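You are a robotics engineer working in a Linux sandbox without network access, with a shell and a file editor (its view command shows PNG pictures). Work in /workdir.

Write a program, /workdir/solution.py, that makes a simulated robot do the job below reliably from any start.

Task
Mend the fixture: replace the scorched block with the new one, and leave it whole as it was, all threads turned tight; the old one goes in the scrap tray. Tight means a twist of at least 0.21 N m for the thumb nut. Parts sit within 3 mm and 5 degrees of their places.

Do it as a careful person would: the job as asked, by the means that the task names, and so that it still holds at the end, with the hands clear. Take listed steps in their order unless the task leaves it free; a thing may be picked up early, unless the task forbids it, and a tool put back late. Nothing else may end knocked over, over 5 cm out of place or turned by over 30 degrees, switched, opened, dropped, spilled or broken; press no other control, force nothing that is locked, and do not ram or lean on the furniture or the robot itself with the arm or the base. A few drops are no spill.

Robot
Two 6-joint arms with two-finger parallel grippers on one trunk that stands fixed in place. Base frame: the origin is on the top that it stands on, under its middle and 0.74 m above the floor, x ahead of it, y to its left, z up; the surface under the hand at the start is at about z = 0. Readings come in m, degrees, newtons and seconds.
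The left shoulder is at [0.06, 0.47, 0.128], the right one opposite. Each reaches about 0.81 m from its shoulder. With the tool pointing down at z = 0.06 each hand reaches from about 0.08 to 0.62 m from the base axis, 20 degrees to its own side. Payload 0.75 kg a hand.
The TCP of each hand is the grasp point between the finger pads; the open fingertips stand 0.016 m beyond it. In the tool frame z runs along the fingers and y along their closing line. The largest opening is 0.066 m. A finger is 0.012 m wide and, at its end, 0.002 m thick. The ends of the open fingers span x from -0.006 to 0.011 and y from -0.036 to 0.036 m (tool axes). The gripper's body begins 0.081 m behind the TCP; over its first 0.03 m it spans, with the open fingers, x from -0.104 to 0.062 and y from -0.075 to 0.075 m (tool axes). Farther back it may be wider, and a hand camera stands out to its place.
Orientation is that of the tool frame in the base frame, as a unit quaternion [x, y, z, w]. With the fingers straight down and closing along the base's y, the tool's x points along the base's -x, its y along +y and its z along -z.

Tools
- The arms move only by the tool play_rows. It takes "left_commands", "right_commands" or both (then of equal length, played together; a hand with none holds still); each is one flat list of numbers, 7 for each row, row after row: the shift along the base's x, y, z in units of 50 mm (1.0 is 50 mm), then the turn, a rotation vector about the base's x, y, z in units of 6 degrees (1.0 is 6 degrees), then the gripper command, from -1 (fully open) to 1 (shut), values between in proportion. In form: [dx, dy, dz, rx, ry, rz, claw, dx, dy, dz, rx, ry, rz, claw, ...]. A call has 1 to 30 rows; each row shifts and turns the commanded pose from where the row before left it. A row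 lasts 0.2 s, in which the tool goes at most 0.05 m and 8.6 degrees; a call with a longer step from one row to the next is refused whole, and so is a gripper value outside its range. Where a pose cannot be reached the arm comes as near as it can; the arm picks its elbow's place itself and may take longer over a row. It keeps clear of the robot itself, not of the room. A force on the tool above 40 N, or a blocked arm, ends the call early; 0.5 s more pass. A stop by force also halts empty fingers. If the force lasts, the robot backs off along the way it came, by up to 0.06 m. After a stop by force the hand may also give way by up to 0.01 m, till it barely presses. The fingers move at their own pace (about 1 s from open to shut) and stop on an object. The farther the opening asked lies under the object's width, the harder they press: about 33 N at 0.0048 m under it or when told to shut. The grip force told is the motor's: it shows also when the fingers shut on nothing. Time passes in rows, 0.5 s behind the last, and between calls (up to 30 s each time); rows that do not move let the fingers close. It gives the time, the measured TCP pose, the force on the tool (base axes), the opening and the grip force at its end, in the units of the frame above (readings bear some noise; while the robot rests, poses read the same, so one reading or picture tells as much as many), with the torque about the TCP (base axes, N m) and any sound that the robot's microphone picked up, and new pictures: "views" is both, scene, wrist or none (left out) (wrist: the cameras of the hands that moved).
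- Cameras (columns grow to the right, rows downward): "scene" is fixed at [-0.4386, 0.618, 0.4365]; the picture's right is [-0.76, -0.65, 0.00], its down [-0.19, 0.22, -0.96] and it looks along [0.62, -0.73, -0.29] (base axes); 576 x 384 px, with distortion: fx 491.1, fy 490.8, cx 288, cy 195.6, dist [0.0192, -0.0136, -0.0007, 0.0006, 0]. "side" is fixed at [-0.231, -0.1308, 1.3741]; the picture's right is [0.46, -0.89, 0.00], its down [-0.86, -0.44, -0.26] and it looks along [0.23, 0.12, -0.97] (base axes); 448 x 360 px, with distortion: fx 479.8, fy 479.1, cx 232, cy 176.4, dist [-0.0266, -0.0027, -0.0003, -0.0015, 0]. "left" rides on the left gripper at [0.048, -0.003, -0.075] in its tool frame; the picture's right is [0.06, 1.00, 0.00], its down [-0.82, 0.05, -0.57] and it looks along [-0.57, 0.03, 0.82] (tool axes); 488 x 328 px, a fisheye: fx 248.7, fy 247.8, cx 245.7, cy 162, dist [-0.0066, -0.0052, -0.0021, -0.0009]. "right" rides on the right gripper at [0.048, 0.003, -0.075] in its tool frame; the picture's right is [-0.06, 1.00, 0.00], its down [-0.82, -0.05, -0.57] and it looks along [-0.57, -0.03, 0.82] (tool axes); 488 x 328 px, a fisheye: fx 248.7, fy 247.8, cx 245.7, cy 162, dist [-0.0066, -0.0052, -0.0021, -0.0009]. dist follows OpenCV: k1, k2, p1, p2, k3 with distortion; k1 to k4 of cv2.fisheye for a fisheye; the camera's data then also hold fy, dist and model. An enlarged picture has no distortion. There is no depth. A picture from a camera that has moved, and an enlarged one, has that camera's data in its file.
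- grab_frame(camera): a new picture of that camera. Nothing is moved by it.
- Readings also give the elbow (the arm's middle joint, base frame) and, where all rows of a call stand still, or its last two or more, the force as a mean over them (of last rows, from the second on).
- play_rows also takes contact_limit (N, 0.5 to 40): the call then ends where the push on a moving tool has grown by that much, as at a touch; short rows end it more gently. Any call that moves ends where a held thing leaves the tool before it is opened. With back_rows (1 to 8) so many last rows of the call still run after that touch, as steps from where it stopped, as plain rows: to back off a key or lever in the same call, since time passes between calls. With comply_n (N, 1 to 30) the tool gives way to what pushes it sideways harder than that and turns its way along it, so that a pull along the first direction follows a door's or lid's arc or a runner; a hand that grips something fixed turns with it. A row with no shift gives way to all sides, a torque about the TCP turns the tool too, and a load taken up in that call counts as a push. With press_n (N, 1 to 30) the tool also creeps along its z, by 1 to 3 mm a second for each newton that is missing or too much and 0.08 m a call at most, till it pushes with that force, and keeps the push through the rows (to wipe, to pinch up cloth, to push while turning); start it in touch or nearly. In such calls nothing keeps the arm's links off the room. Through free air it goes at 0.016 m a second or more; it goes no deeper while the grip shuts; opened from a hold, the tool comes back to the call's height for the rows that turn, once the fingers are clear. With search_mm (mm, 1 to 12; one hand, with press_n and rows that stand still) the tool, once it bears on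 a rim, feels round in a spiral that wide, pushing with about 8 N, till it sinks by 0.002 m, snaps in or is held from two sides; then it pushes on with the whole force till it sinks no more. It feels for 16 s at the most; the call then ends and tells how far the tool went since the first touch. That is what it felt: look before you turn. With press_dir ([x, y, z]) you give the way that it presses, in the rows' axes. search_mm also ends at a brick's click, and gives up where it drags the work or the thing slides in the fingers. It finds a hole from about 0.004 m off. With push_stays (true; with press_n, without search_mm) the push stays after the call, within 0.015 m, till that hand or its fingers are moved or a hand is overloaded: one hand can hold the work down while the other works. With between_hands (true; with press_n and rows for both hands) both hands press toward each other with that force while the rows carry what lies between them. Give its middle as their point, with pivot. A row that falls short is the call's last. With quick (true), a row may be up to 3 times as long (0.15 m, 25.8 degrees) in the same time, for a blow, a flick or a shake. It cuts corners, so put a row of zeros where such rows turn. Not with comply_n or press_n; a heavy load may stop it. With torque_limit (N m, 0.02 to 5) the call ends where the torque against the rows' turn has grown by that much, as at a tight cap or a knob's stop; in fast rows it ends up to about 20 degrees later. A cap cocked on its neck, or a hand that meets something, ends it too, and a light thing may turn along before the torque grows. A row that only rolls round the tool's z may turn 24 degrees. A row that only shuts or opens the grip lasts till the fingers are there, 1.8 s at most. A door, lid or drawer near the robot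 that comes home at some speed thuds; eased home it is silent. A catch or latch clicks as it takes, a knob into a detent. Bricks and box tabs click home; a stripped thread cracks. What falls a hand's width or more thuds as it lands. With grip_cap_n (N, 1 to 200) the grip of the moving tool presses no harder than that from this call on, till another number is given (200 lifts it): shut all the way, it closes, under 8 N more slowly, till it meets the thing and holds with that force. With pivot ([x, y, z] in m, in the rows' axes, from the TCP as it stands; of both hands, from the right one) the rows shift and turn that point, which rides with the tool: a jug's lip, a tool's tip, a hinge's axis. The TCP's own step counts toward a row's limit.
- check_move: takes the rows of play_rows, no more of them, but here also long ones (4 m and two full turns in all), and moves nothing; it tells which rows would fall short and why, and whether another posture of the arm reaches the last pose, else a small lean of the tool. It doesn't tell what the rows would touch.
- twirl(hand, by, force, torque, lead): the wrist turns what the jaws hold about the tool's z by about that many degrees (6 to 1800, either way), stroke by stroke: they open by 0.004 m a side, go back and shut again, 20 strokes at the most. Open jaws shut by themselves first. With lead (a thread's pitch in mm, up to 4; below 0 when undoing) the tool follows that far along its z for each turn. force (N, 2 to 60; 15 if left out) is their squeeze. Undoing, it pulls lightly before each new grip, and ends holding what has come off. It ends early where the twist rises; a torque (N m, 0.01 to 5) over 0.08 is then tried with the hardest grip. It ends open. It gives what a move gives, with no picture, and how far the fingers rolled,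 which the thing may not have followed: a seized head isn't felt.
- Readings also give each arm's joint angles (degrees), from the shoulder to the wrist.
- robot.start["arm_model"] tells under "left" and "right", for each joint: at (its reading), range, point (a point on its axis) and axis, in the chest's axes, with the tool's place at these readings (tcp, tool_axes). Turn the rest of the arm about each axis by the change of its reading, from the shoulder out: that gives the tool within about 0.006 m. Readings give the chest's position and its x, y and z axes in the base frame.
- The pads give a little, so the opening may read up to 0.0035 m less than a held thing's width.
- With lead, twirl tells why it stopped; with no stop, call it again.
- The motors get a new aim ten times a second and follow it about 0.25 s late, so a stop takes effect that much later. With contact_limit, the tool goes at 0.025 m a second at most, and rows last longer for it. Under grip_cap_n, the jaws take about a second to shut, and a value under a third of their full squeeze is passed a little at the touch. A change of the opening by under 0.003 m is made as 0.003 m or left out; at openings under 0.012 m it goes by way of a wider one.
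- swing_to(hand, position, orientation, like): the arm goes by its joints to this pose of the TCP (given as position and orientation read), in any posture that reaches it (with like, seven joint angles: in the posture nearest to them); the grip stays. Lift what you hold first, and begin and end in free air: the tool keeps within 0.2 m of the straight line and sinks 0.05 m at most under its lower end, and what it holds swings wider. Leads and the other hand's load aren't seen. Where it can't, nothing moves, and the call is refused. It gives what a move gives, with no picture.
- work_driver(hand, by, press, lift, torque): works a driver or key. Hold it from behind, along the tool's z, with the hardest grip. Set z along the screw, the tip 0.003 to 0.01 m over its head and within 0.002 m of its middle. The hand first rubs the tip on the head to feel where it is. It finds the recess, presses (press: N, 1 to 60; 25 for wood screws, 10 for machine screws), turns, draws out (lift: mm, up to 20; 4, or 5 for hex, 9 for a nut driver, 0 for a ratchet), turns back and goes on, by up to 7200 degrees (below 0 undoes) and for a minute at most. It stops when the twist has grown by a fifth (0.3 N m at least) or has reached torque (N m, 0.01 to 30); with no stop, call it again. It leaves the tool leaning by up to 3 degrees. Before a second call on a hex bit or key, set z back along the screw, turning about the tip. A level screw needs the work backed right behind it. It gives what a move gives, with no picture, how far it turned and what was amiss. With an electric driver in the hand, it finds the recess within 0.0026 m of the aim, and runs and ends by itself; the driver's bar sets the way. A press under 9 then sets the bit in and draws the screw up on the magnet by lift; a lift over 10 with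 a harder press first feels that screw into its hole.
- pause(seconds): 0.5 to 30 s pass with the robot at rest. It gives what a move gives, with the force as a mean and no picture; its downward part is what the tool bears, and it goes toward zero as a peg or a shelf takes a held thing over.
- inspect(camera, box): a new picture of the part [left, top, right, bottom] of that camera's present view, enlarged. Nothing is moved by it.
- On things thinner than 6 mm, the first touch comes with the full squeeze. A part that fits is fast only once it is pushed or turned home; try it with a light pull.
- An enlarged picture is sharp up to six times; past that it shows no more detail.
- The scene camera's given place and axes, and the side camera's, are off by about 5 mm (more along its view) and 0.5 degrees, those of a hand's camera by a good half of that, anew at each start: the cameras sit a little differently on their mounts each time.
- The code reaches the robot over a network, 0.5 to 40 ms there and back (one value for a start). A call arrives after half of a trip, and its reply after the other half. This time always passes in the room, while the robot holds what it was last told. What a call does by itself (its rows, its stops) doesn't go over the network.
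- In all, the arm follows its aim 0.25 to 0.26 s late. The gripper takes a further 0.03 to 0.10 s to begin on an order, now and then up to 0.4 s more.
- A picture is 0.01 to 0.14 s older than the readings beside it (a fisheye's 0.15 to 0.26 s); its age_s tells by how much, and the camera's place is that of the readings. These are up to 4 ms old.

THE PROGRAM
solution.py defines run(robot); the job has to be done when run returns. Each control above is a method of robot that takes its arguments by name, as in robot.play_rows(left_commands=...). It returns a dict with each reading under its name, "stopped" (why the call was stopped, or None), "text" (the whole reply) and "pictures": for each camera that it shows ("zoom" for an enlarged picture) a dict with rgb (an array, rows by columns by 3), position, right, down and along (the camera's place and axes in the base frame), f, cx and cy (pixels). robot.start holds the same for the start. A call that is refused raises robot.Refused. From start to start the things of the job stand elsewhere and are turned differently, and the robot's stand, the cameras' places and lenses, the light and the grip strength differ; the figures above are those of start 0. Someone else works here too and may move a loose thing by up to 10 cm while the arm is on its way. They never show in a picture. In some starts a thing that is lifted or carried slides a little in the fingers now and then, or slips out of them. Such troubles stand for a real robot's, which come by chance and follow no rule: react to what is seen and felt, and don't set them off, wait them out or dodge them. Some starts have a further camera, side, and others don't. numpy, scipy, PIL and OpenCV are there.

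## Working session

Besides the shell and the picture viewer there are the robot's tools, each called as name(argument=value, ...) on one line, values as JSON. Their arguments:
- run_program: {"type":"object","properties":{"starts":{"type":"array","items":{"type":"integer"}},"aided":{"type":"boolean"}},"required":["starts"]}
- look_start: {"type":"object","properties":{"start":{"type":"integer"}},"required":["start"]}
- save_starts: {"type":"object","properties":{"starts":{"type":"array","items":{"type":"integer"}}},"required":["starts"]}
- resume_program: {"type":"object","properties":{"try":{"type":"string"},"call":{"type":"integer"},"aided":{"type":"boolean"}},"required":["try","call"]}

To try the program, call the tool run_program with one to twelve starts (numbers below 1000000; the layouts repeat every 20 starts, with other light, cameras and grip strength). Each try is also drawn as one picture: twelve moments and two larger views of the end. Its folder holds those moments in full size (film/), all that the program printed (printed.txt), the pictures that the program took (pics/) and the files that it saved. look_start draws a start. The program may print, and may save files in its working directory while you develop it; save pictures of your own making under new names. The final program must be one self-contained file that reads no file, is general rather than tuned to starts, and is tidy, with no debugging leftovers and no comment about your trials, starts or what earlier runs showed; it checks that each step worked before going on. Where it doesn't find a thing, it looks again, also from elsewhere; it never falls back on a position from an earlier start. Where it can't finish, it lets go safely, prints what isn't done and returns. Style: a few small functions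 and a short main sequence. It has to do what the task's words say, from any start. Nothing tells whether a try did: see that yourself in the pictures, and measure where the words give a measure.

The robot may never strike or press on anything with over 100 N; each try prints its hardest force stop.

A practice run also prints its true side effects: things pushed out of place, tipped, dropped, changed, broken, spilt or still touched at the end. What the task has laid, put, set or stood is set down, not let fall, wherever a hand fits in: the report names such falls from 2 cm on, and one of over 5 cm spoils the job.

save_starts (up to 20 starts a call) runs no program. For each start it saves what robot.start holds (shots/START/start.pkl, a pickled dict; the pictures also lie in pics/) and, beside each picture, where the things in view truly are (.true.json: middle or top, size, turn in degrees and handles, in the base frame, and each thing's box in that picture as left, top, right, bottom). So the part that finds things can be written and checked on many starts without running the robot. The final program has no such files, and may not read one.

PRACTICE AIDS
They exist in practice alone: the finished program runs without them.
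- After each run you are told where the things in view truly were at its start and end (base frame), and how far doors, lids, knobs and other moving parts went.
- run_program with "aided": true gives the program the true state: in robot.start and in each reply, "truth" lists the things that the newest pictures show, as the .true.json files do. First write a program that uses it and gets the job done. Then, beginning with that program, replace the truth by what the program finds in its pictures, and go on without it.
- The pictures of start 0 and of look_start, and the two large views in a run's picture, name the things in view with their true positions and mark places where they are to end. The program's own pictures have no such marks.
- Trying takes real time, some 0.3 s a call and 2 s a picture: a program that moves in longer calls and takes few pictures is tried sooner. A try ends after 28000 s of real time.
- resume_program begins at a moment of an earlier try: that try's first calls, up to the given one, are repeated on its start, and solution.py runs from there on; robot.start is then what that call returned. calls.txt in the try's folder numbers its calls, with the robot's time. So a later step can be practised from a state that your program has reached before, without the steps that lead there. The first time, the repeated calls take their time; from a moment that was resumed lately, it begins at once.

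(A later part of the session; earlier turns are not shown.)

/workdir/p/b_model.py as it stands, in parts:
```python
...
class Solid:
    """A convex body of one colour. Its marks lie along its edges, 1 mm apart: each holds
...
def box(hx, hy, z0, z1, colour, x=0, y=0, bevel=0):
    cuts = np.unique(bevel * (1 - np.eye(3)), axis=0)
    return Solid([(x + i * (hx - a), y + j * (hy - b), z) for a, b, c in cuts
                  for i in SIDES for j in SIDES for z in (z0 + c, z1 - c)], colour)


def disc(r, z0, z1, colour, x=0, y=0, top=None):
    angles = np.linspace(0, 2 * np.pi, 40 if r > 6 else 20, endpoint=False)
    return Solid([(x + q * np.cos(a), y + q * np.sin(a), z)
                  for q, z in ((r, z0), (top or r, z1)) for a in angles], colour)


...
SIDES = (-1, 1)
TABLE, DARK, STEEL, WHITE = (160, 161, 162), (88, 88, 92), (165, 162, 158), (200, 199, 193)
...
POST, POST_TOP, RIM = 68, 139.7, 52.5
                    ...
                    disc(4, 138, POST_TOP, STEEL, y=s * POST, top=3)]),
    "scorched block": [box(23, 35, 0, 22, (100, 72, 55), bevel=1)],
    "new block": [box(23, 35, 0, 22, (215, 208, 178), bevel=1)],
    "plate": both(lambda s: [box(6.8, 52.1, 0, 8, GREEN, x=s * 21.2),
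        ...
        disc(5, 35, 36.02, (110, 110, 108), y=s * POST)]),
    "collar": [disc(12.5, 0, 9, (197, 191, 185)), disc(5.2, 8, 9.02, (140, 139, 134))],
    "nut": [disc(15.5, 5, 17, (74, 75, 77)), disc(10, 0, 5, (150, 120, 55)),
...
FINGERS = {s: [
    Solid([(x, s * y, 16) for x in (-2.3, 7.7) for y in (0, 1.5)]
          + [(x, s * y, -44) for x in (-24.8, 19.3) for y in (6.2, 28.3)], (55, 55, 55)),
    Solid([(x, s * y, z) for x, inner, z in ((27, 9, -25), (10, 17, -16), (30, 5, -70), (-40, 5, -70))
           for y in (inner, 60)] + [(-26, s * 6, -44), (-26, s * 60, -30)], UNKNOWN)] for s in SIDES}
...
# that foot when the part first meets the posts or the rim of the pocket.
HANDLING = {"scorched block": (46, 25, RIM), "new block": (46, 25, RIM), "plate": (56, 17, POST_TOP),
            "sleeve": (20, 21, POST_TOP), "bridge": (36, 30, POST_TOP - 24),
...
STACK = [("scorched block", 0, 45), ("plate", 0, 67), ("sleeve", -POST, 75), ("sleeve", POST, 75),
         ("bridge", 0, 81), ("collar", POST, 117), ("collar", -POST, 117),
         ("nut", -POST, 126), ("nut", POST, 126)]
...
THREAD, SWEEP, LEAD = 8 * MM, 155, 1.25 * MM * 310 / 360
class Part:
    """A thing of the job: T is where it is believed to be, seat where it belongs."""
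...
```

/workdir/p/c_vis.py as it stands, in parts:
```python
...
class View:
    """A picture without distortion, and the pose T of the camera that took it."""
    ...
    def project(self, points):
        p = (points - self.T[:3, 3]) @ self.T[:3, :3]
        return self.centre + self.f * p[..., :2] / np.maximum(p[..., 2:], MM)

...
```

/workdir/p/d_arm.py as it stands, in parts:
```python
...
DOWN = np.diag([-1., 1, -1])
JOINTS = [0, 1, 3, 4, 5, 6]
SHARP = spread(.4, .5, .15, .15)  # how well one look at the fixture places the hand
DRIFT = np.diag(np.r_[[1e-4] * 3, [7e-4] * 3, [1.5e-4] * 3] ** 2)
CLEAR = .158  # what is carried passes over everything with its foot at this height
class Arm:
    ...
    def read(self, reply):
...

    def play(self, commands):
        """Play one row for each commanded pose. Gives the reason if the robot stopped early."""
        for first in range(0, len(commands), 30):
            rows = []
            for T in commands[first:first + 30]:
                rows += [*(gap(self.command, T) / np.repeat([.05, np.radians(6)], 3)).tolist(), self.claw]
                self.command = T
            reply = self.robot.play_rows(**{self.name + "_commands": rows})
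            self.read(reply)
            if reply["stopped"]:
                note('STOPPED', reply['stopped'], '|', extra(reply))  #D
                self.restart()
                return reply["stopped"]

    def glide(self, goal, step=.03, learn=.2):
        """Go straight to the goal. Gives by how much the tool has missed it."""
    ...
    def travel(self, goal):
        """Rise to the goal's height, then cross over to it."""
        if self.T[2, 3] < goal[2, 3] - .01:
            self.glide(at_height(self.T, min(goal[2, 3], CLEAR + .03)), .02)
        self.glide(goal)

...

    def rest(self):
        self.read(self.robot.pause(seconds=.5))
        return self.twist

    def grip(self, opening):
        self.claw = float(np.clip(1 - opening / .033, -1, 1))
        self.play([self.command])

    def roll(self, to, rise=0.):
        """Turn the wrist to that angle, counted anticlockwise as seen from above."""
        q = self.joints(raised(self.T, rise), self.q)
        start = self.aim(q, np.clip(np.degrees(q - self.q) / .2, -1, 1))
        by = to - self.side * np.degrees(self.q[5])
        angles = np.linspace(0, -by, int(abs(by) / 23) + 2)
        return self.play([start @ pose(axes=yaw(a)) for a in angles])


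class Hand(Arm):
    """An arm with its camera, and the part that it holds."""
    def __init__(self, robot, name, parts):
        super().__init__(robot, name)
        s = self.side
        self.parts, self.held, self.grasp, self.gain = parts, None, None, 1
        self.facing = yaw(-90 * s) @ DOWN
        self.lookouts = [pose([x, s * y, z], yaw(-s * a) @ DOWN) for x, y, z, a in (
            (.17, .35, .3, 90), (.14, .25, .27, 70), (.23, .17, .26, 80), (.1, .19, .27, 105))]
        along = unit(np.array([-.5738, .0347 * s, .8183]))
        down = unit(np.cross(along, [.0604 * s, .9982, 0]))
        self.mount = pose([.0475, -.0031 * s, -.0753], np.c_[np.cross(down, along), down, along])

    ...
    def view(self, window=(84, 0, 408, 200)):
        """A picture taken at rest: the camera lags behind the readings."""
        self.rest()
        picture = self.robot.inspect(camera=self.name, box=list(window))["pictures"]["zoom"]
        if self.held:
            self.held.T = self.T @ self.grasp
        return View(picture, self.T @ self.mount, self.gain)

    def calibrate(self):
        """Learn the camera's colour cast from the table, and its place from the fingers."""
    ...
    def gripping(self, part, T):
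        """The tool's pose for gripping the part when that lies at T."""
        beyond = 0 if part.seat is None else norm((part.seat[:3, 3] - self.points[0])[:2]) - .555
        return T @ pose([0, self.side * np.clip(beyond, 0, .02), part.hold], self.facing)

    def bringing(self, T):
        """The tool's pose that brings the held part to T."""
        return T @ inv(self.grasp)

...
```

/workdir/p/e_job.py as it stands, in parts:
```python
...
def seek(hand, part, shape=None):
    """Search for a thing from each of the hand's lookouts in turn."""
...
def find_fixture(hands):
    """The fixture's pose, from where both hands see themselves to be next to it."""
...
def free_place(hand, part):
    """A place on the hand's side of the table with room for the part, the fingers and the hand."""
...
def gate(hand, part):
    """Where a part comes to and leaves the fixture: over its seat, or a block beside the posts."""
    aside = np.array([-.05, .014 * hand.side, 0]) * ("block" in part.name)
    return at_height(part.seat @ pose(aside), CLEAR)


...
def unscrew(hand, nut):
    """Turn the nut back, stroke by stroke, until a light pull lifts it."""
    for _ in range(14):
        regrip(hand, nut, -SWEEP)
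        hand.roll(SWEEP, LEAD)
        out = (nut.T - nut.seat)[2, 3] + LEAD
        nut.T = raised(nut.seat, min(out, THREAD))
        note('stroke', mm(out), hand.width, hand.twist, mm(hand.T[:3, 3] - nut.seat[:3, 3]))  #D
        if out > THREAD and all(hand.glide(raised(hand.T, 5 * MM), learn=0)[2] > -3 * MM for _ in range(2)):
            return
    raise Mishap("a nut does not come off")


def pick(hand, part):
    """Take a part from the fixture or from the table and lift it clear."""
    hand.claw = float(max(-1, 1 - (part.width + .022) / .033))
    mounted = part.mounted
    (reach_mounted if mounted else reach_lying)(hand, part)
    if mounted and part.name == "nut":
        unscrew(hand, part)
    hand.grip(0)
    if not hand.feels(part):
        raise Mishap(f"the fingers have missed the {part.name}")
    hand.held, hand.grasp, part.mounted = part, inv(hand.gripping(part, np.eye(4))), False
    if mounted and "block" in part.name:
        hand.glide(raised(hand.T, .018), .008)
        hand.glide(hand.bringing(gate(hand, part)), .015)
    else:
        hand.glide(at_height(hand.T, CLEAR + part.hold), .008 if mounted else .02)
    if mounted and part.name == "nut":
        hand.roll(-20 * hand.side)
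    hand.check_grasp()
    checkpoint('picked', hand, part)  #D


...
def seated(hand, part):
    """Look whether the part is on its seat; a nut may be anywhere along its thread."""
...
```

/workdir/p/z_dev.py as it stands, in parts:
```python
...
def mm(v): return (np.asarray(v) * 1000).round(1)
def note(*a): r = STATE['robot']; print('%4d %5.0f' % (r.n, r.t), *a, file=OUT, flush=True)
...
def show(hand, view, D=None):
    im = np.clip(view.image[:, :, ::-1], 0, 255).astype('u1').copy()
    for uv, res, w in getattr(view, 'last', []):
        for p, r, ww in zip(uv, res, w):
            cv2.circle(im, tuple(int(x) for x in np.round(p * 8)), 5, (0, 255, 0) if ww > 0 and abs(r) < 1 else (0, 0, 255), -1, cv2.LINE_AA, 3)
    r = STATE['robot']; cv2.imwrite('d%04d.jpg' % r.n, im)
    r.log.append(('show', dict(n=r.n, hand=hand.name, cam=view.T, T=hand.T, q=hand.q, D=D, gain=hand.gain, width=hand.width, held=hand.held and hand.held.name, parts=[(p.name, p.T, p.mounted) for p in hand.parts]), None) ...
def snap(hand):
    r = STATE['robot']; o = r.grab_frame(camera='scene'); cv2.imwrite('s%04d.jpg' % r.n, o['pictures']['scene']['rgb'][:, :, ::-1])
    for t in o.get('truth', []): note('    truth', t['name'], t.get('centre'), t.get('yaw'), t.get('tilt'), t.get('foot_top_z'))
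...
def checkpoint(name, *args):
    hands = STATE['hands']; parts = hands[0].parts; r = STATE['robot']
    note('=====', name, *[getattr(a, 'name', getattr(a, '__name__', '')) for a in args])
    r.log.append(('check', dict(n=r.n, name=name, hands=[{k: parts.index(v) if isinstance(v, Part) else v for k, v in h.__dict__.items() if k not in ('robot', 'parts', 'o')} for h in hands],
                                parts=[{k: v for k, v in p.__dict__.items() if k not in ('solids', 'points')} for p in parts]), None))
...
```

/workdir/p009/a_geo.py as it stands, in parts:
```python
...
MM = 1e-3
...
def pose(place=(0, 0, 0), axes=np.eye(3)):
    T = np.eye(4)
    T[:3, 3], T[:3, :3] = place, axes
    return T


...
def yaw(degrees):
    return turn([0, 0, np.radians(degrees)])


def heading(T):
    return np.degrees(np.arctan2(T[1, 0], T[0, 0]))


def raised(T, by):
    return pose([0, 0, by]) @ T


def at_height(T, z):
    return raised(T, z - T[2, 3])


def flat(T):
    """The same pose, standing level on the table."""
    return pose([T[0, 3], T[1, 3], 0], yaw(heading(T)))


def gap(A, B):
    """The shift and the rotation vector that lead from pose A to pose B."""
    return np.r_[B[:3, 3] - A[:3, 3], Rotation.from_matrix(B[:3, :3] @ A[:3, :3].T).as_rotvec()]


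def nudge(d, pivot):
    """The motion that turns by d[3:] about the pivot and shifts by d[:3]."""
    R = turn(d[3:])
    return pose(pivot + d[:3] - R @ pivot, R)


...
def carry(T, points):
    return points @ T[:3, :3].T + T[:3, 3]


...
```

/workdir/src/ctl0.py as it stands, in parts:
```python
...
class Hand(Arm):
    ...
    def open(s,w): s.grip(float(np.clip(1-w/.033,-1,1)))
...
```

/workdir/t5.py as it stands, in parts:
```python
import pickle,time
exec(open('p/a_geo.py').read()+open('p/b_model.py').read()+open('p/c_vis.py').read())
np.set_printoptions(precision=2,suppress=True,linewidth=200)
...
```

View /workdir/tmp/m.png

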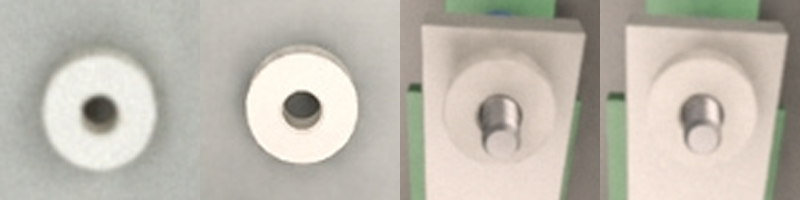

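```bash
cd /workdir; cp -r p p011; python3 - <<'E'
import re
def sub(f,a,b,n=1):
    s=open(f).read(); assert a in s,(f,a); open(f,'w').write(s.replace(a,b))
m='p/b_model.py'
sub(m,'box(23, 35, 0, 22, (100, 72, 55), bevel=1)','box(22.8, 34.8, 0, 21.8, (100, 72, 55))')
sub(m,'box(23, 35, 0, 22, (215, 208, 178), bevel=1)','box(22.8, 34.8, 0, 21.8, (215, 208, 178))')
sub(m,'disc(5.2, 8, 9.02, (140, 139, 134))','disc(4.5, 8, 9.02, (100, 98, 92))')
sub(m,'(46, 25, RIM)','(46, 26, RIM)')
a='p/d_arm.py'
sub(a,'''        for first in range(0, len(commands), 30):
            rows = []
            for T in commands[first:first + 30]:
                rows += [*(gap(self.command, T) / np.repeat([.05, np.radians(6)], 3)).tolist(), self.claw]
                self.command = T
            reply = self.robot.play_rows(**{self.name + "_commands": rows})
''','''        rows = []
        for T in commands:
            row, self.command = gap(self.command, T) / ROW, T
            n = int(max(norm(row[:3]), norm(row[3:]) / 1.4 * (not rolling))) + 1
            rows += [*(row / n).tolist(), self.claw] * n
        for first in range(0, len(rows), 7 * 30):
            reply = self.robot.play_rows(**{self.name + "_commands": rows[first:first + 7 * 30]})
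''')
sub(a,'def play(self, commands):','def play(self, commands, rolling=False):')
sub(a,'for a in angles])','for a in angles], rolling=True)')
sub(a,'JOINTS = [0, 1, 3, 4, 5, 6]\n','JOINTS = [0, 1, 3, 4, 5, 6]\nROW = np.repeat([.05, np.radians(6)], 3)\n')
sub(a,'(.1, .19, .27, 105))]','(.2, .05, .28, 90),\n            (.38, .26, .3, 80), (-.05, .22, .27, 100))]')
j='p/e_job.py'
sub(j,'''        if out > THREAD and all(hand.glide(raised(hand.T, 5 * MM), learn=0)[2] > -3 * MM for _ in range(2)):
            return
''','''        if out > THREAD and hand.pull(.012):
            return
''')
sub(j,'''    hand.claw = float(max(-1, 1 - (part.width + .022) / .033))
    mounted = part.mounted
''','''    mounted = part.mounted
    hand.claw = float(max(-1, 1 - (part.width + (.008 if mounted else .022)) / .033))
''')
sub(a,'''    def rest(self):
''','''    def pull(self, way):
        """Lift gently by that much. If something holds the hand back, return. Tells whether it came free."""
        start = self.T
        for z in np.linspace(0, way, 4)[1:]:
            self.glide(raised(start, z), learn=0)
            if self.load < -9:
                self.glide(start, learn=0)
                return False
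        return True

    def rest(self):
''')
E
cat > tmp/x2.py <<'E'

NAMES = {'nut': 'thumb nut', 'collar': 'thrust collar', 'sleeve': 'spacer sleeve', 'bridge': 'pressure bridge', 'plate': 'nest plate'}
def shot(hand, tag, window=(84, 0, 408, 200)):
    v = hand.view(window); r = STATE['robot']; tr = r.log[-1][2].get('truth', []); show(hand, v); r.log[-1][1]['tag'] = tag; return tr
def probe(hand, part, tag):
    keep = part.mounted, part.T; seated(hand, part); STATE['robot'].log[-1][1]['tag'] = tag; note('PROBE', tag); part.mounted, part.T = keep
def _run(robot):
    parts = []; hands = left, right = [Hand(robot, name, parts) for name in ("left", "right")]
    STATE.update(hands=hands); rng = np.random.default_rng(int(robot.start['left_position'][0] * 1e4))
    for hand in hands: hand.calibrate()
    place = find_fixture(hands)
    old, *stack = [Part(name, place @ pose([0, y * MM, z * MM]), True) for name, y, z in STACK]
    new, tray = Part("new block", old.seat), Part("tray")
    parts += [Part("fixture", place, True), old, *stack, new, tray]
    new.T, tray.T = flat(seek(left, new)), flat(seek(right, tray))
    right.travel(right.lookouts[0])
    for p in ((.28, .1, .31), (.38, .05, .32)):
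        left.travel(pose(p, DOWN)); shot(left, 'leaf'); shot(left, 'leafwide', (44, 0, 444, 328))
    known = []
    for part in stack[::-1] + [old, new]:
        hand = left if ((part.seat - place)[1, 3] if part.round else place[1, 3] + .015) > 0 else right
        hand = right if part is old else left if part is new else hand
        for h in hands:
            if h is not hand: h.travel(h.lookouts[0])
        try:
            if part is not new:
                hand.claw = float(max(-1, 1 - (part.width + .016) / .033)); hand.travel(hand.gripping(part, gate(hand, part))); probe(hand, part, 'present')
            pick(hand, part)
            hand.travel(hand.bringing(gate(hand, part)))
            goal = tray.T @ pose(axes=yaw(-heading(tray.T))) if part is old else free_place(hand, part)
            A, B, C = hand.T, hand.bringing(at_height(goal, CLEAR)), hand.bringing(raised(goal, .05))
            u = rng.uniform(0, 1.5); mix = lambda P, Q, f: nudge(gap(P, Q) * f, P[:3, 3]) @ P
            if u > 1: hand.glide(B); hand.glide(mix(B, C, 2 * (u - 1)))
            else: hand.glide(mix(A, B, u))
            note('DROP', part.name, '%.2f' % u, mm(hand.T[:3, 3]))
            hand.claw = -1.; hand.held = None; part.T = None
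            hand.glide(B if u < 1 else hand.T); robot.pause(seconds=2)
            hand.travel(hand.gripping(part, gate(hand, part)))
            try: probe(hand, part, 'absent')
            except Mishap as e: note('PROBEFAIL', e)
            part.T, part.mounted = None, False
            checkpoint('dropped', hand, part); robot.log[-1][1]['part'] = parts.index(part)
            o = robot.grab_frame(camera='scene'); cv2.imwrite('s%04d.jpg' % robot.n, o['pictures']['scene']['rgb'][:, :, ::-1]); truth = list(o['truth'])
            def mine():
                for t in truth:
                    if t['name'] == NAMES.get(part.name, part.name) and all(norm(np.subtract(t['centre'], c)) > .012 for c in known + [carry(p.T, p.size * [0, 0, .5]) for p in parts if p.mounted and p.name == part.name]): return t
            for h in sorted(hands, key=lambda h: h is not hand):
                for T in h.lookouts: h.travel(T); truth += shot(h, 'lookout')
                h.travel(h.lookouts[1]); h.travel(h.lookouts[0])
                if mine() and mine()['centre'][1] * h.side > -.03: break
            t = mine(); note('LANDED', part.name, '%.2f' % u, t and (t['centre'], t['yaw'], t['tilt'], t['foot_top_z']))
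            robot.log.append(('landed', dict(t=t, part=parts.index(part)), None))
            if not t: continue
            known.append(t['centre']); c = np.array(t['centre']); h = left if c[1] > 0 else right
            if not (-.2 < c[0] < .6): continue
            for dx in (-.045, .045):
                for f in (0, .25, .5, .75):
                    p = c + [dx, 0, 0] + f * (h.lookouts[1][:3, 3] - c); p[2] = np.clip(1.4 * (p[0] - .17), .2, .3)
                    r = norm(p[:2] - h.points[0][:2])
                    if .18 < r < .54 and (p[0] > .11 or abs(p[1]) > .17): break
                h.travel(h.lookouts[1]) if dx < 0 else 0
                h.travel(pose(p, h.facing)); shot(h, 'close')
            h.travel(h.lookouts[1])
            if t['tilt'] < 3 and t['foot_top_z'][0] < .002: part.T = pose(c * [1, 1, 0] + (place[:3, 3] - np.round(place[:3, 3], 2)), yaw(t['yaw'] + 90))
        except Mishap as e:
            note('MISHAP', e); snap(hand); hand.held = None; hand.grip(.066); hand.glide(at_height(hand.T, .2)); break
E
python3 build.py dev tmp/x2.py
```

```text
1055 lines
```

run_program(starts=[300,301,302,303,305,307,309,310,312,313,315,316], aided=true)

```text
start 300: the program ran to its end; ended at 911 s after 699 calls; force stops 0; side effects: tf scorched was dropped, not set down; picture: runs/014_start300/film.png
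truly, at the start (base frame, m): new block middle [0.185, 0.297, 0.016], turned 119.0 degrees; nest plate middle [0.17, 0.01, 0.073], turned -90.0 degrees; pressure bridge middle [0.17, 0.01, 0.099], turned -90.0 degrees; spacer sleeve middle [0.17, 0.078, 0.09], turned -90.0 degrees; thrust collar middle [0.17, 0.078, 0.121], turned -90.0 degrees; spacer sleeve middle [0.17, -0.058, 0.09], turned -90.0 degrees; thrust collar middle [0.17, -0.058, 0.121], turned -90.0 degrees; thumb nut middle [0.17, 0.078, 0.134], turned -90.0 degrees; thumb nut middle [0.17, -0.058, 0.134], turned -90.0 degrees; scorched block middle [0.17, 0.01, 0.06], turned -90.0 degrees; scrap bin top [0.103, -0.264, 0.004], turned -92.0 degrees; leaflet middle [0.473, -0.043, 0.133], turned -90.0 degrees; scrap tray middle [0.103, -0.264, 0.023], turned -92.0 degrees
truly, at the end (base frame, m): new block middle [0.169, 0.215, 0.016], turned 90.0 degrees; nest plate middle [-0.042, 0.155, 0.007], turned -95.0 degrees; pressure bridge middle [0.056, 0.077, 0.018], turned -81.0 degrees; spacer sleeve middle [0.143, 0.135, 0.015], turned -90.0 degrees; thrust collar middle [-0.04, 0.167, 0.005], turned -111.0 degrees; spacer sleeve middle [-0.034, -0.223, 0.015], turned -89.0 degrees; thrust collar middle [0.08, -0.135, 0.005], turned -90.0 degrees; thumb nut middle [-0.097, 0.236, 0.009], turned 65.0 degrees; thumb nut middle [-0.003, -0.148, 0.009], turned 84.0 degrees; scorched block middle [0.106, -0.219, 0.02], turned -90.0 degrees; scrap bin top [0.103, -0.264, 0.004], turned -92.0 degrees; scrap tray middle [0.103, -0.264, 0.023], turned -92.0 degrees
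real 1409 s

start 301: the program ran to its end; ended at 897 s after 695 calls; force stops 0; side effects: tf scorched was dropped, not set down; picture: runs/014_start301/film.png
truly, at the start (base frame, m): new block middle [0.173, 0.275, 0.016], turned 63.0 degrees; nest plate middle [0.22, 0.06, 0.073], turned -90.0 degrees; pressure bridge middle [0.22, 0.06, 0.099], turned -90.0 degrees; spacer sleeve middle [0.22, 0.128, 0.09], turned -90.0 degrees; thrust collar middle [0.22, 0.128, 0.121], turned -90.0 degrees; spacer sleeve middle [0.22, -0.008, 0.09], turned -90.0 degrees; thrust collar middle [0.22, -0.008, 0.121], turned -90.0 degrees; thumb nut middle [0.22, 0.128, 0.134], turned -90.0 degrees; thumb nut middle [0.22, -0.008, 0.134], turned -90.0 degrees; scorched block middle [0.22, 0.06, 0.06], turned -90.0 degrees; scrap bin top [0.194, -0.243, 0.004], turned -109.0 degrees; leaflet middle [0.507, 0.207, 0.133], turned -82.0 degrees; scrap tray middle [0.194, -0.243, 0.023], turned -109.0 degrees
truly, at the end (base frame, m): new block middle [0.21, 0.221, 0.016], turned 86.0 degrees; nest plate middle [0.041, 0.182, 0.007], turned -92.0 degrees; pressure bridge middle [0.108, 0.057, 0.018], turned -83.0 degrees; spacer sleeve middle [0.103, 0.1, 0.027], turned 117.0 degrees; thrust collar middle [0.196, 0.119, 0.05], turned -96.0 degrees; spacer sleeve middle [0.249, -0.16, 0.01], turned -114.0 degrees; thrust collar middle [0.094, -0.16, 0.005], turned -111.0 degrees; thumb nut middle [0.17, 0.136, 0.054], turned 48.0 degrees; thumb nut middle [0.094, -0.244, 0.009], turned 88.0 degrees; scorched block middle [0.215, -0.115, 0.016], turned 110.0 degrees; scrap bin top [0.191, -0.258, 0.004], turned -105.0 degrees; scrap tray middle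 [0.191, -0.258, 0.023], turned -105.0 degrees; leaflet middle [0.507, 0.207, 0.133], turned -82.0 degrees
real 1387 s

start 302: the program ran to its end; ended at 881 s after 670 calls; force stops 0; side effects: tf scorched was dropped, not set down; picture: runs/014_start302/film.png
truly, at the start (base frame, m): new block middle [0.299, 0.125, 0.016], turned -11.0 degrees; nest plate middle [0.22, -0.04, 0.073], turned -90.0 degrees; pressure bridge middle [0.22, -0.04, 0.099], turned -90.0 degrees; spacer sleeve middle [0.22, 0.028, 0.09], turned -90.0 degrees; thrust collar middle [0.22, 0.028, 0.121], turned -90.0 degrees; spacer sleeve middle [0.22, -0.108, 0.09], turned -90.0 degrees; thrust collar middle [0.22, -0.108, 0.121], turned -90.0 degrees; thumb nut middle [0.22, 0.028, 0.134], turned -90.0 degrees; thumb nut middle [0.22, -0.108, 0.134], turned -90.0 degrees; scorched block middle [0.22, -0.04, 0.06], turned -90.0 degrees; scrap bin top [0.291, -0.295, 0.004], turned -69.0 degrees; scrap tray middle [0.291, -0.295, 0.023], turned -69.0 degrees; leaflet middle [0.53, -0.076, 0.133], turned -92.0 degrees
truly, at the end (base frame, m): new block middle [0.069, 0.02, 0.035], turned 73.0 degrees; nest plate middle [0.087, -0.151, 0.007], turned -81.0 degrees; pressure bridge middle [0.01, -0.158, 0.018], turned -85.0 degrees; spacer sleeve middle [0.098, 0.104, 0.01], turned 59.0 degrees; thrust collar middle [0.196, 0.126, 0.005], turned -100.0 degrees; spacer sleeve middle [0.192, -0.271, 0.015], turned -157.0 degrees; thrust collar middle [0.09, -0.159, 0.005], turned -76.0 degrees; thumb nut middle [0.199, 0.09, 0.01], turned 76.0 degrees; thumb nut middle [0.13, -0.166, 0.015], turned -66.0 degrees; scorched block middle [0.295, -0.294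, 0.02], turned -89.0 degrees; scrap bin top [0.291, -0.295, 0.004], turned -69.0 degrees; scrap tray middle [0.291, -0.295, 0.023], turned -69.0 degrees; leaflet middle [0.53, -0.076, 0.133], turned -92.0 degrees
real 1358 s

start 303: the program ran to its end; ended at 938 s after 709 calls; force stops 0; side effects: tf scorched was dropped, not set down; picture: runs/014_start303/film.png
truly, at the start (base frame, m): new block middle [0.2, 0.246, 0.016], turned -132.0 degrees; nest plate middle [0.17, 0.01, 0.073], turned -90.0 degrees; pressure bridge middle [0.17, 0.01, 0.099], turned -90.0 degrees; spacer sleeve middle [0.17, 0.078, 0.09], turned -90.0 degrees; thrust collar middle [0.17, 0.078, 0.121], turned -90.0 degrees; spacer sleeve middle [0.17, -0.058, 0.09], turned -90.0 degrees; thrust collar middle [0.17, -0.058, 0.121], turned -90.0 degrees; thumb nut middle [0.17, 0.078, 0.134], turned -90.0 degrees; thumb nut middle [0.17, -0.058, 0.134], turned -90.0 degrees; scorched block middle [0.17, 0.01, 0.06], turned -90.0 degrees; scrap bin top [0.183, -0.284, 0.004], turned -64.0 degrees; leaflet middle [0.396, 0.111, 0.133], turned -102.0 degrees; scrap tray middle [0.183, -0.284, 0.023], turned -64.0 degrees
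truly, at the end (base frame, m): new block middle [0.169, 0.212, 0.016], turned -86.0 degrees; nest plate middle [-0.043, 0.18, 0.043], turned -90.0 degrees; pressure bridge middle [-0.056, 0.173, 0.018], turned -96.0 degrees; spacer sleeve middle [0.067, 0.196, 0.015], turned -90.0 degrees; thrust collar middle [0.06, 0.135, 0.005], turned -87.0 degrees; spacer sleeve middle [0.039, -0.162, 0.015], turned -90.0 degrees; thrust collar middle [0.125, -0.175, 0.005], turned 146.0 degrees; thumb nut middle [0.099, 0.172, 0.009], turned -25.0 degrees; thumb nut middle [0.177, -0.17, 0.009], turned -122.0 degrees; scorched block middle [0.131, -0.137, 0.021], turned -134.0 degrees; scrap bin top [0.183, -0.284, 0.004], turned -65.0 degrees; scrap tray middle [0.183, -0.284, 0.023], turned -65.0 degrees; leaflet middle [0.396, 0.111, 0.133], turned -102.0 degrees
real 1442 s

start 305: the program ran to its end; ended at 907 s after 697 calls; force stops 0; side effects: tf plate is still touched; tf scorched was dropped, not set down; picture: runs/014_start305/film.png
truly, at the start (base frame, m): new block middle [0.243, 0.146, 0.016], turned -104.0 degrees; nest plate middle [0.17, 0.01, 0.073], turned -90.0 degrees; pressure bridge middle [0.17, 0.01, 0.099], turned -90.0 degrees; spacer sleeve middle [0.17, 0.078, 0.09], turned -90.0 degrees; thrust collar middle [0.17, 0.078, 0.121], turned -90.0 degrees; spacer sleeve middle [0.17, -0.058, 0.09], turned -90.0 degrees; thrust collar middle [0.17, -0.058, 0.121], turned -90.0 degrees; thumb nut middle [0.17, 0.078, 0.134], turned -90.0 degrees; thumb nut middle [0.17, -0.058, 0.134], turned -90.0 degrees; scorched block middle [0.17, 0.01, 0.06], turned -90.0 degrees; scrap bin top [0.134, -0.25, 0.004], turned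 -122.0 degrees; leaflet middle [0.461, 0.009, 0.133], turned -77.0 degrees; scrap tray middle [0.134, -0.25, 0.023], turned -122.0 degrees
truly, at the end (base frame, m): new block middle [0.141, 0.269, 0.016], turned 87.0 degrees; nest plate middle [0.021, 0.111, 0.032], turned -77.0 degrees; pressure bridge middle [-0.038, 0.18, 0.018], turned -88.0 degrees; spacer sleeve middle [0.2, 0.168, 0.01], turned -13.0 degrees; thrust collar middle [0.154, 0.131, 0.007], turned -112.0 degrees; spacer sleeve middle [0.034, -0.17, 0.01], turned -68.0 degrees; thrust collar middle [0.069, -0.11, 0.022], turned -100.0 degrees; thumb nut middle [0.083, 0.142, 0.009], turned 62.0 degrees; thumb nut middle [0.068, -0.118, 0.009], turned 101.0 degrees; scorched block middle [0.126, -0.128, 0.033], turned 70.0 degrees; scrap bin top [0.133, -0.258, 0.004], turned -121.0 degrees; scrap tray middle [0.133, -0.258, 0.023], turned -121.0 degrees; leaflet middle [0.461, 0.009, 0.133], turned -77.0 degrees
real 1461 s

start 307: the program ran to its end; ended at 894 s after 677 calls; force stops 0; side effects: none; picture: runs/014_start307/film.png
truly, at the start (base frame, m): new block middle [0.191, 0.307, 0.016], turned 81.0 degrees; nest plate middle [0.22, -0.04, 0.073], turned -90.0 degrees; pressure bridge middle [0.22, -0.04, 0.099], turned -90.0 degrees; spacer sleeve middle [0.22, 0.028, 0.09], turned -90.0 degrees; thrust collar middle [0.22, 0.028, 0.121], turned -90.0 degrees; spacer sleeve middle [0.22, -0.108, 0.09], turned -90.0 degrees; thrust collar middle [0.22, -0.108, 0.121], turned -90.0 degrees; thumb nut middle [0.22, 0.028, 0.134], turned -90.0 degrees; thumb nut middle [0.22, -0.108, 0.134], turned -90.0 degrees; scorched block middle [0.22, -0.04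, 0.06], turned -90.0 degrees; scrap bin top [0.243, -0.383, 0.004], turned -52.0 degrees; leaflet middle [0.499, 0.09, 0.133], turned -103.0 degrees; scrap tray middle [0.243, -0.383, 0.023], turned -52.0 degrees
truly, at the end (base frame, m): 
real 1386 s

start 309: the program ran to its end; ended at 919 s after 695 calls; force stops 0; side effects: tf scorched was dropped, not set down; tf bridge was dropped, not set down; tf plate was dropped, not set down; tf block was dropped, not set down; picture: runs/014_start309/film.png
truly, at the start (base frame, m): new block middle [0.276, 0.12, 0.016], turned -103.0 degrees; nest plate middle [0.22, -0.09, 0.073], turned -90.0 degrees; pressure bridge middle [0.22, -0.09, 0.099], turned -90.0 degrees; spacer sleeve middle [0.22, -0.022, 0.09], turned -90.0 degrees; thrust collar middle [0.22, -0.022, 0.121], turned -90.0 degrees; spacer sleeve middle [0.22, -0.158, 0.09], turned -90.0 degrees; thrust collar middle [0.22, -0.158, 0.121], turned -90.0 degrees; thumb nut middle [0.22, -0.022, 0.134], turned -90.0 degrees; thumb nut middle [0.22, -0.158, 0.134], turned -90.0 degrees; scorched block middle [0.22, -0.09, 0.06], turned -90.0 degrees; scrap bin top [0.298, -0.377, 0.004], turned -120.0 degrees; scrap tray middle [0.298, -0.377, 0.023], turned -120.0 degrees; leaflet middle [0.533, -0.001, 0.133], turned -95.0 degrees
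truly, at the end (base frame, m): new block middle [0.135, 0.066, 0.016], turned -96.0 degrees; nest plate middle [0.093, -0.123, 0.024], turned -77.0 degrees; pressure bridge middle [0.034, -0.172, 0.018], turned -97.0 degrees; spacer sleeve middle [0.225, 0.118, 0.01], turned -127.0 degrees; thrust collar middle [0.231, 0.072, 0.005], turned -157.0 degrees; spacer sleeve middle [0.114, -0.163, 0.015], turned -90.0 degrees; thrust collar middle [0.192, -0.165, 0.057], turned -37.0 degrees; thumb nut middle [-0.005, 0.1, 0.009], turned 145.0 degrees; thumb nut middle [-0.05, -0.164, 0.015], turned 95.0 degrees; scorched block middle [0.114, -0.296, 0.016], turned -91.0 degrees; scrap bin top [0.298, -0.377, 0.004], turned -120.0 degrees; scrap tray middle [0.298, -0.377, 0.023], turned -120.0 degrees
real 1400 s

start 310: the program ran to its end; ended at 922 s after 708 calls; force stops 0; side effects: tf scorched was dropped, not set down; picture: runs/014_start310/film.png
truly, at the start (base frame, m): new block middle [0.187, 0.269, 0.016], turned 125.0 degrees; nest plate middle [0.22, 0.06, 0.073], turned -90.0 degrees; pressure bridge middle [0.22, 0.06, 0.099], turned -90.0 degrees; spacer sleeve middle [0.22, 0.128, 0.09], turned -90.0 degrees; thrust collar middle [0.22, 0.128, 0.121], turned -90.0 degrees; spacer sleeve middle [0.22, -0.008, 0.09], turned -90.0 degrees; thrust collar middle [0.22, -0.008, 0.121], turned -90.0 degrees; thumb nut middle [0.22, 0.128, 0.134], turned -90.0 degrees; thumb nut middle [0.22, -0.008, 0.134], turned -90.0 degrees; scorched block middle [0.22, 0.06, 0.06], turned -90.0 degrees; scrap bin top [0.216, -0.242, 0.004], turned -63.0 degrees; leaflet middle [0.435, 0.17, 0.133], turned -96.0 degrees; scrap tray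 middle [0.216, -0.242, 0.023], turned -63.0 degrees
truly, at the end (base frame, m): new block middle [0.211, 0.236, 0.016], turned 86.0 degrees; nest plate middle [0.071, 0.173, 0.013], turned -89.0 degrees; pressure bridge middle [0.016, 0.14, 0.018], turned -93.0 degrees; spacer sleeve middle [0.182, 0.132, 0.06], turned -90.0 degrees; thrust collar middle [0.084, 0.219, 0.005], turned -84.0 degrees; spacer sleeve middle [0.277, -0.271, 0.014], turned -159.0 degrees; thrust collar middle [0.026, -0.17, 0.005], turned -89.0 degrees; thumb nut middle [0.164, 0.236, 0.009], turned -20.0 degrees; thumb nut middle [0.111, -0.113, 0.009], turned 97.0 degrees; scorched block middle [0.234, -0.103, 0.023], turned -86.0 degrees; scrap bin top [0.216, -0.242, 0.004], turned -63.0 degrees; scrap tray middle [0.216, -0.242, 0.023], turned -63.0 degrees; leaflet middle [0.435, 0.17, 0.133], turned -96.0 degrees
real 1425 s

start 312: the program ran to its end; ended at 699 s after 537 calls; force stops 0; side effects: none; picture: runs/014_start312/film.png
truly, at the start (base frame, m): new block middle [0.254, 0.192, 0.016], turned 21.0 degrees; nest plate middle [0.22, 0.01, 0.073], turned -90.0 degrees; pressure bridge middle [0.22, 0.01, 0.099], turned -90.0 degrees; spacer sleeve middle [0.22, 0.078, 0.09], turned -90.0 degrees; thrust collar middle [0.22, 0.078, 0.121], turned -90.0 degrees; spacer sleeve middle [0.22, -0.058, 0.09], turned -90.0 degrees; thrust collar middle [0.22, -0.058, 0.121], turned -90.0 degrees; thumb nut middle [0.22, 0.078, 0.134], turned -90.0 degrees; thumb nut middle [0.22, -0.058, 0.134], turned -90.0 degrees; scorched block middle [0.22, 0.01, 0.06], turned -90.0 degrees; scrap bin top [0.294, -0.209, 0.004], turned -106.0 degrees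; scrap tray middle [0.294, -0.209, 0.023], turned -106.0 degrees; leaflet middle [0.535, 0.118, 0.133], turned -91.0 degrees
truly, at the end (base frame, m): new block middle [0.254, 0.192, 0.016], turned 21.0 degrees; nest plate middle [0.22, 0.01, 0.074], turned -90.0 degrees; pressure bridge middle [0.017, 0.143, 0.018], turned -89.0 degrees; spacer sleeve middle [0.107, 0.138, 0.015], turned -90.0 degrees; thrust collar middle [0.166, 0.15, 0.005], turned -91.0 degrees; spacer sleeve middle [0.182, -0.178, 0.01], turned -141.0 degrees; thrust collar middle [0.187, -0.291, 0.005], turned 83.0 degrees; thumb nut middle [-0.017, 0.111, 0.009], turned 167.0 degrees; thumb nut middle [0.201, -0.228, 0.015], turned 92.0 degrees; scorched block middle [0.22, 0.01, 0.061], turned -90.0 degrees; scrap bin top [0.296, -0.21, 0.004], turned -107.0 degrees; scrap tray middle [0.296, -0.21, 0.023], turned -107.0 degrees; leaflet middle [0.535, 0.118, 0.133], turned -91.0 degrees
real 1124 s

start 313: the program ran to its end; ended at 954 s after 730 calls; force stops 0; side effects: tf scorched was dropped, not set down; picture: runs/014_start313/film.png
truly, at the start (base frame, m): new block middle [0.338, 0.191, 0.016], turned -124.0 degrees; nest plate middle [0.27, 0.01, 0.073], turned -90.0 degrees; pressure bridge middle [0.27, 0.01, 0.099], turned -90.0 degrees; spacer sleeve middle [0.27, 0.078, 0.09], turned -90.0 degrees; thrust collar middle [0.27, 0.078, 0.121], turned -90.0 degrees; spacer sleeve middle [0.27, -0.058, 0.09], turned -90.0 degrees; thrust collar middle [0.27, -0.058, 0.121], turned -90.0 degrees; thumb nut middle [0.27, 0.078, 0.134], turned -90.0 degrees; thumb nut middle [0.27, -0.058, 0.134], turned -90.0 degrees; scorched block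 middle [0.27, 0.01, 0.06], turned -90.0 degrees; scrap bin top [0.224, -0.273, 0.004], turned -82.0 degrees; scrap tray middle [0.224, -0.273, 0.023], turned -82.0 degrees; leaflet middle [0.556, -0.057, 0.133], turned -83.0 degrees
truly, at the end (base frame, m): new block middle [0.309, 0.158, 0.017], turned 96.0 degrees; nest plate middle [0.02, 0.189, 0.007], turned -90.0 degrees; pressure bridge middle [0.253, 0.191, 0.018], turned -148.0 degrees; spacer sleeve middle [0.212, 0.209, 0.015], turned -91.0 degrees; thrust collar middle [0.111, 0.122, 0.005], turned -169.0 degrees; spacer sleeve middle [0.175, -0.029, 0.01], turned 17.0 degrees; thrust collar middle [-0.044, -0.157, 0.005], turned 156.0 degrees; thumb nut middle [0.214, 0.069, 0.054], turned 22.0 degrees; thumb nut middle [0.184, -0.058, 0.009], turned 86.0 degrees; scorched block middle [0.24, -0.261, 0.02], turned -91.0 degrees; scrap bin top [0.224, -0.273, 0.004], turned -82.0 degrees; scrap tray middle [0.224, -0.273, 0.023], turned -82.0 degrees
real 1473 s

start 315: the program ran to its end; ended at 922 s after 691 calls; force stops 0; side effects: tf scorched was dropped, not set down; picture: runs/014_start315/film.png
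truly, at the start (base frame, m): new block middle [0.34, 0.11, 0.016], turned -55.0 degrees; nest plate middle [0.27, -0.04, 0.073], turned -90.0 degrees; pressure bridge middle [0.27, -0.04, 0.099], turned -90.0 degrees; spacer sleeve middle [0.27, 0.028, 0.09], turned -90.0 degrees; thrust collar middle [0.27, 0.028, 0.121], turned -90.0 degrees; spacer sleeve middle [0.27, -0.108, 0.09], turned -90.0 degrees; thrust collar middle [0.27, -0.108, 0.121], turned -90.0 degrees; thumb nut middle [0.27, 0.028, 0.134], turned -90.0 degrees; thumb nut middle [0.27, -0.108, 0.134], turned -90.0 degrees; scorched block middle [0.27, -0.04, 0.06], turned -90.0 degrees; scrap bin top [0.242, -0.33, 0.004], turned -72.0 degrees; scrap tray middle [0.242, -0.33, 0.023], turned -72.0 degrees; leaflet middle [0.562, 0.0, 0.133], turned -76.0 degrees
truly, at the end (base frame, m): new block middle [0.17, 0.075, 0.016], turned -91.0 degrees; nest plate middle [0.166, -0.087, 0.007], turned -89.0 degrees; pressure bridge middle [0.141, -0.226, 0.018], turned -180.0 degrees; spacer sleeve middle [0.222, 0.165, 0.015], turned -91.0 degrees; thrust collar middle [0.132, 0.087, 0.005], turned -92.0 degrees; spacer sleeve middle [0.127, -0.147, 0.015], turned -101.0 degrees; thrust collar middle [0.229, -0.119, 0.05], turned -90.0 degrees; thumb nut middle [0.124, -0.009, 0.015], turned 112.0 degrees; thumb nut middle [0.121, -0.074, 0.009], turned 84.0 degrees; scorched block middle [0.224, -0.111, 0.069], turned -90.0 degrees; scrap bin top [0.242, -0.331, 0.004], turned -72.0 degrees; scrap tray middle [0.242, -0.331, 0.023], turned -72.0 degrees
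real 1408 s

start 316: the program ran to its end; ended at 924 s after 699 calls; force stops 0; side effects: tf scorched was dropped, not set down; picture: runs/014_start316/film.png
truly, at the start (base frame, m): new block middle [0.274, 0.351, 0.016], turned -73.0 degrees; nest plate middle [0.17, 0.01, 0.073], turned -90.0 degrees; pressure bridge middle [0.17, 0.01, 0.099], turned -90.0 degrees; spacer sleeve middle [0.17, 0.078, 0.09], turned -90.0 degrees; thrust collar middle [0.17, 0.078, 0.121], turned -90.0 degrees; spacer sleeve middle [0.17, -0.058, 0.09], turned -90.0 degrees; thrust collar middle [0.17, -0.058, 0.121], turned -90.0 degrees; thumb nut middle [0.17, 0.078, 0.134], turned -90.0 degrees; thumb nut middle [0.17, -0.058, 0.134], turned -90.0 degrees; scorched block middle [0.17, 0.01, 0.06], turned -90.0 degrees; scrap bin top [0.173, -0.23, 0.004], turned -106.0 degrees; leaflet middle [0.464, 0.034, 0.133], turned -85.0 degrees; scrap tray middle [0.173, -0.23, 0.023], turned -106.0 degrees
truly, at the end (base frame, m): new block middle [0.071, 0.009, 0.047], turned -97.0 degrees; nest plate middle [0.006, 0.178, 0.007], turned -89.0 degrees; pressure bridge middle [0.065, 0.006, 0.018], turned -84.0 degrees; spacer sleeve middle [0.139, 0.098, 0.06], turned -90.0 degrees; thrust collar middle [0.056, 0.214, 0.005], turned 88.0 degrees; spacer sleeve middle [0.089, -0.109, 0.015], turned -97.0 degrees; thrust collar middle [0.158, -0.113, 0.007], turned -53.0 degrees; thumb nut middle [0.136, 0.128, 0.009], turned 94.0 degrees; thumb nut middle [0.104, -0.152, 0.009], turned 76.0 degrees; scorched block middle [0.173, -0.211, 0.02], turned -88.0 degrees; scrap bin top [0.173, -0.23, 0.004], turned -106.0 degrees; scrap tray middle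 [0.173, -0.23, 0.023], turned -106.0 degrees; leaflet middle [0.464, 0.034, 0.133], turned -85.0 degrees
real 1406 s
```

```bash
cd /workdir; python3 - <<'E'
import pickle,glob,collections
R=collections.defaultdict(list)
for d in sorted(glob.glob('runs/014*')):
    st,log=pickle.load(open(d+'/log.pkl','rb'))
    for n,k,o in log:
        if n=='landed':
            t=k['t']; R[t['name'] if t else 'none'].append('%d@%d'%(t['tilt'],t['foot_top_z'][0]*1000) if t else d[-3:]+':%d'%k['part'])
for k,v in R.items(): print(k,' '.join(sorted(v,key=lambda s:int(s.split('@')[0]) if '@' in s else 0)))
E
grep -h -B1 "PROBE " runs/014*/out.txt | grep -v "^--" | paste - - | awk '{m=$(NF-4); print $4 ($4=="scorched"||$4=="new"?"":""), $NF, m, ($0~/True/?"T":"F")}' | sort | awk '{k=$1" "$2; a[k]=a[k]" "$3 $4} END{for(k in a) print k, a[k]}' | sort | sed 's/0\././g'; grep -H "MISHAP\|STOPPED\|PROBEFAIL\|Error" runs/014*/out.txt | cut -c1-160; grep -H "DROP\|LANDED" runs/014_start309/out.txt | cut -c25-150 | tail -12
```

```text
thumb nut 0@0 0@45 0@0 0@0 0@0 0@0 0@0 0@0 0@0 0@45 0@0 0@0 0@0 90@-5 90@0 90@-6 90@-6 174@-1 180@0 180@0 180@0 180@0 180@0 180@0
thrust collar 0@0 0@0 0@0 0@0 0@0 0@0 0@17 0@0 0@0 0@0 0@0 0@0 0@117 0@0 0@45 0@0 11@-1 90@-4 90@45 97@45 180@0 180@0 180@0 180@0
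pressure bridge 0@0 90@0 90@0 180@0 180@0 180@0 180@0 180@0 180@0 180@0 180@0 180@0
spacer sleeve 0@0 0@0 0@0 0@0 0@0 0@0 0@45 0@0 0@0 0@0 0@0 0@45 0@0 90@-4 90@-4 90@-3 90@-4 90@0 90@-3 90@0 90@-3 90@-3 180@12 180@0
nest plate 0@0 0@0 0@36 0@0 0@0 0@0 5@-1 20@-2 164@-5 180@0
scorched block 0@4 0@4 0@0 0@4 0@4 1@54 8@0 90@0 121@-5 180@0
new block 0@0 0@0 0@0 0@0 0@0 90@12 174@-1 180@0 180@0
none 307:2 307:1
bridge absent  .12F .15F .17F .17F .17F .20F .20F .22F .22F .26F .26F .31F
bridge present  .95T .98T .98T .99T .99T 1.00T 1.00T 1.00T 1.00T 1.00T 1.00T 1.00T
collar absent  .13F .15F .16F .16F .18F .19F .19F .20F .20F .20F .23F .23F .23F .23F .23F .24F .24F .25F .25F .25F .26F .26F .27F .27F
collar present  .52T .56T .56T .58T .58T .59T .61T .66T .67T .70T .70T .72T .73T .73T .74T .75T .77T .77T .77T .79T .80T .81T .91T .93T
new absent  .29F .41F .44F .48F .48F .48F .49F .50F .52F
nut absent  .13F .13F .19F .19F .19F .19F .20F .21F .21F .22F .22F .22F .24F .24F .25F .26F .26F .28F .28F .29F .30F .34F .35F .38F
nut present  .88T .91T .91T .91T .94T .94T .94T .95T .95T .96T .96T .96T .96T .97T .98T .98T .98T .99T .99T .99T 1.00T 1.00T 1.00T 1.00T
plate absent  .01F .02F .03F .04F .04F .04F .05F .05F .06F .06F .06F
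plate present  .94T .96T .96T .96T .97T .97T .98T .99T .99T .99T .99T 1.00T
scorched absent  .69F .71F .72F .73F .75F .76F .76F .78F .79F .81F .81F
scorched present  .70T .71T .91T .92T .92T .92T .93T .93T .94T .94T .94T
sleeve absent  .04F .06F .06F .06F .06F .08F .08F .08F .08F .09F .09F .10F .10F .10F .10F .10F .10F .10F .11F .11F .11F .12F .13F .16F
sleeve present  .94T .95T .96T .96T .96T .96T .97T .98T .98T .98T .98T .98T .98T .98T 1.00T 1.00T 1.00T 1.00T 1.00T 1.00T 1.00T 1.00T 1.00T 1.00T
runs/014_start302/out.txt: 667   879 STOPPED stopped in row 1 (left hand): the held thing left the tool; the commanded pose is now the measured one | stopped in
runs/014_start302/out.txt: 667   879 MISHAP the left arm was stopped (stopped in row 1 (left hand): the held thing left the tool; the commanded pose is now the 
runs/014_start307/out.txt: 674   892 MISHAP the new block is not where it was
runs/014_start312/out.txt: 534   696 STOPPED stopped in row 13 (left hand): the held thing left the tool; the commanded pose is now the measured one | stopped i
runs/014_start312/out.txt: 534   696 MISHAP the left arm was stopped (stopped in row 13 (left hand): the held thing left the tool; the commanded pose is now the
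t: 370   514 DROP bridge 0.93 [  81.3 -174.2  187.4]
t: 400   553 LANDED bridge 0.93 ([0.034, -0.172, 0.018], -97.0, 180, [0.0, 0.036])
t: 431   589 DROP sleeve 0.09 [212.6  -7.5 180.9]
t: 461   628 LANDED sleeve 0.09 ([0.201, 0.099, 0.01], -121.0, 90, [-0.003, 0.022])
t: 488   660 DROP sleeve 0.73 [ 117.5 -157.6  179.2]
t: 518   698 LANDED sleeve 0.73 ([0.114, -0.164, 0.015], -90.0, 0, [0.0, 0.03])
t: 544   727 DROP plate 0.35 [ 146.8 -118.3  174. ]
t: 574   767 LANDED plate 0.35 ([0.093, -0.123, 0.024], -77.0, 164, [-0.005, 0.053])
t: 601   797 DROP scorched block 0.63 [ 253.9 -273.4  183.2]
t: 631   837 LANDED scorched block 0.63 ([0.114, -0.296, 0.016], -91.0, 0, [0.0, 0.031])
t: 656   869 DROP new block 0.70 [207.1  83.1 183. ]
t: 686   908 LANDED new block 0.70 ([0.135, 0.066, 0.016], -96.0, 180, [0.0, 0.031])
```

```bash
cd /workdir; cat > off.py <<'E'
"""offline access to logged views"""
import pickle,glob,time,sys
src=''.join(open('/workdir/p/'+f).read() for f in sorted(__import__('os').listdir('/workdir/p')) if f[0]!='z' and f.endswith('.py'))
exec(compile(src,'all.py','exec'))
np.set_printoptions(precision=2,suppress=True,linewidth=200)
def mm(v): return (np.asarray(v)*1000).round(1)
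def note(*a): pass
def show(*a): pass
def load(d):
    st,log=pickle.load(open(d+'/log.pkl','rb')); out=[]; pic=None
    for n,k,o in log:
        if n=='inspect': pic=o
        if n=='show': out.append(dict(k,pic=pic['pictures']['zoom'],truth=pic.get('truth'),kind='show'))
        if n in('landed','check'): out.append(dict(k,kind=n))
    return st,out
def mkview(e):
    p=dict(e['pic']); p['rgb']=cv2.imdecode(p['rgb'],1)[:,:,::-1]
    v=View(p,e['cam'],e['gain']); v.fingers=[(FINGERS[s],e['T']@pose([0,s*e['width']/2,0])) for s in SIDES]; return v
def mkparts(e):
    ps=[]
    for n,T,m in e['parts']: p=Part(n); p.T,p.mounted=T,m; ps.append(p)
    return ps
def draw(v,bods,col=(0,255,0),im=None):
    if im is None: im=np.clip(v.image[:,:,::-1],0,255).astype('u1').copy()
    for solids,T in bods:
        X=carry(T,np.concatenate([s.marks[:,0] for s in solids])); X=X[carry(inv(v.T),X)[:,2]>.01]
        for p in v.project(X):
            if 0<=p[0]<im.shape[1]-1 and 0<=p[1]<im.shape[0]-1: im[int(p[1]+.5),int(p[0]+.5)]=col
    return im
def sheet(ims,cols,scale=1,f='/workdir/tmp/m.png'):
    ims=[cv2.resize(i,None,fx=scale,fy=scale,interpolation=cv2.INTER_AREA) for i in ims]; ims+= [ims[0]*0]*(-len(ims)%cols)
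    cv2.imwrite(f,np.vstack([np.hstack(ims[i:i+cols]) for i in range(0,len(ims),cols)]))
E
cat > t19.py <<'E'
from off import *
ims=[]
wedge=Solid([(x,y,z) for y in(-210,210) for x,z in((-96.5,0),(96.5,0),(96.5,265))],WHITE)
for r in (300,310):
    st,L=load(f'runs/014_start{r}')
    t=[t for t in st['truth'] if t['name']=='leaflet'][0]; T=pose([*t['centre'][:2],0],yaw(t['yaw']+90))
    for e in [e for e in L if e.get('tag','').startswith('leaf')][:3]:
        v=mkview(e); ims.append(draw(v,[([wedge],T)],(255,0,255)))
sheet(ims,3,.9)
E
python3 t19.py
```

```text
(no output)
```

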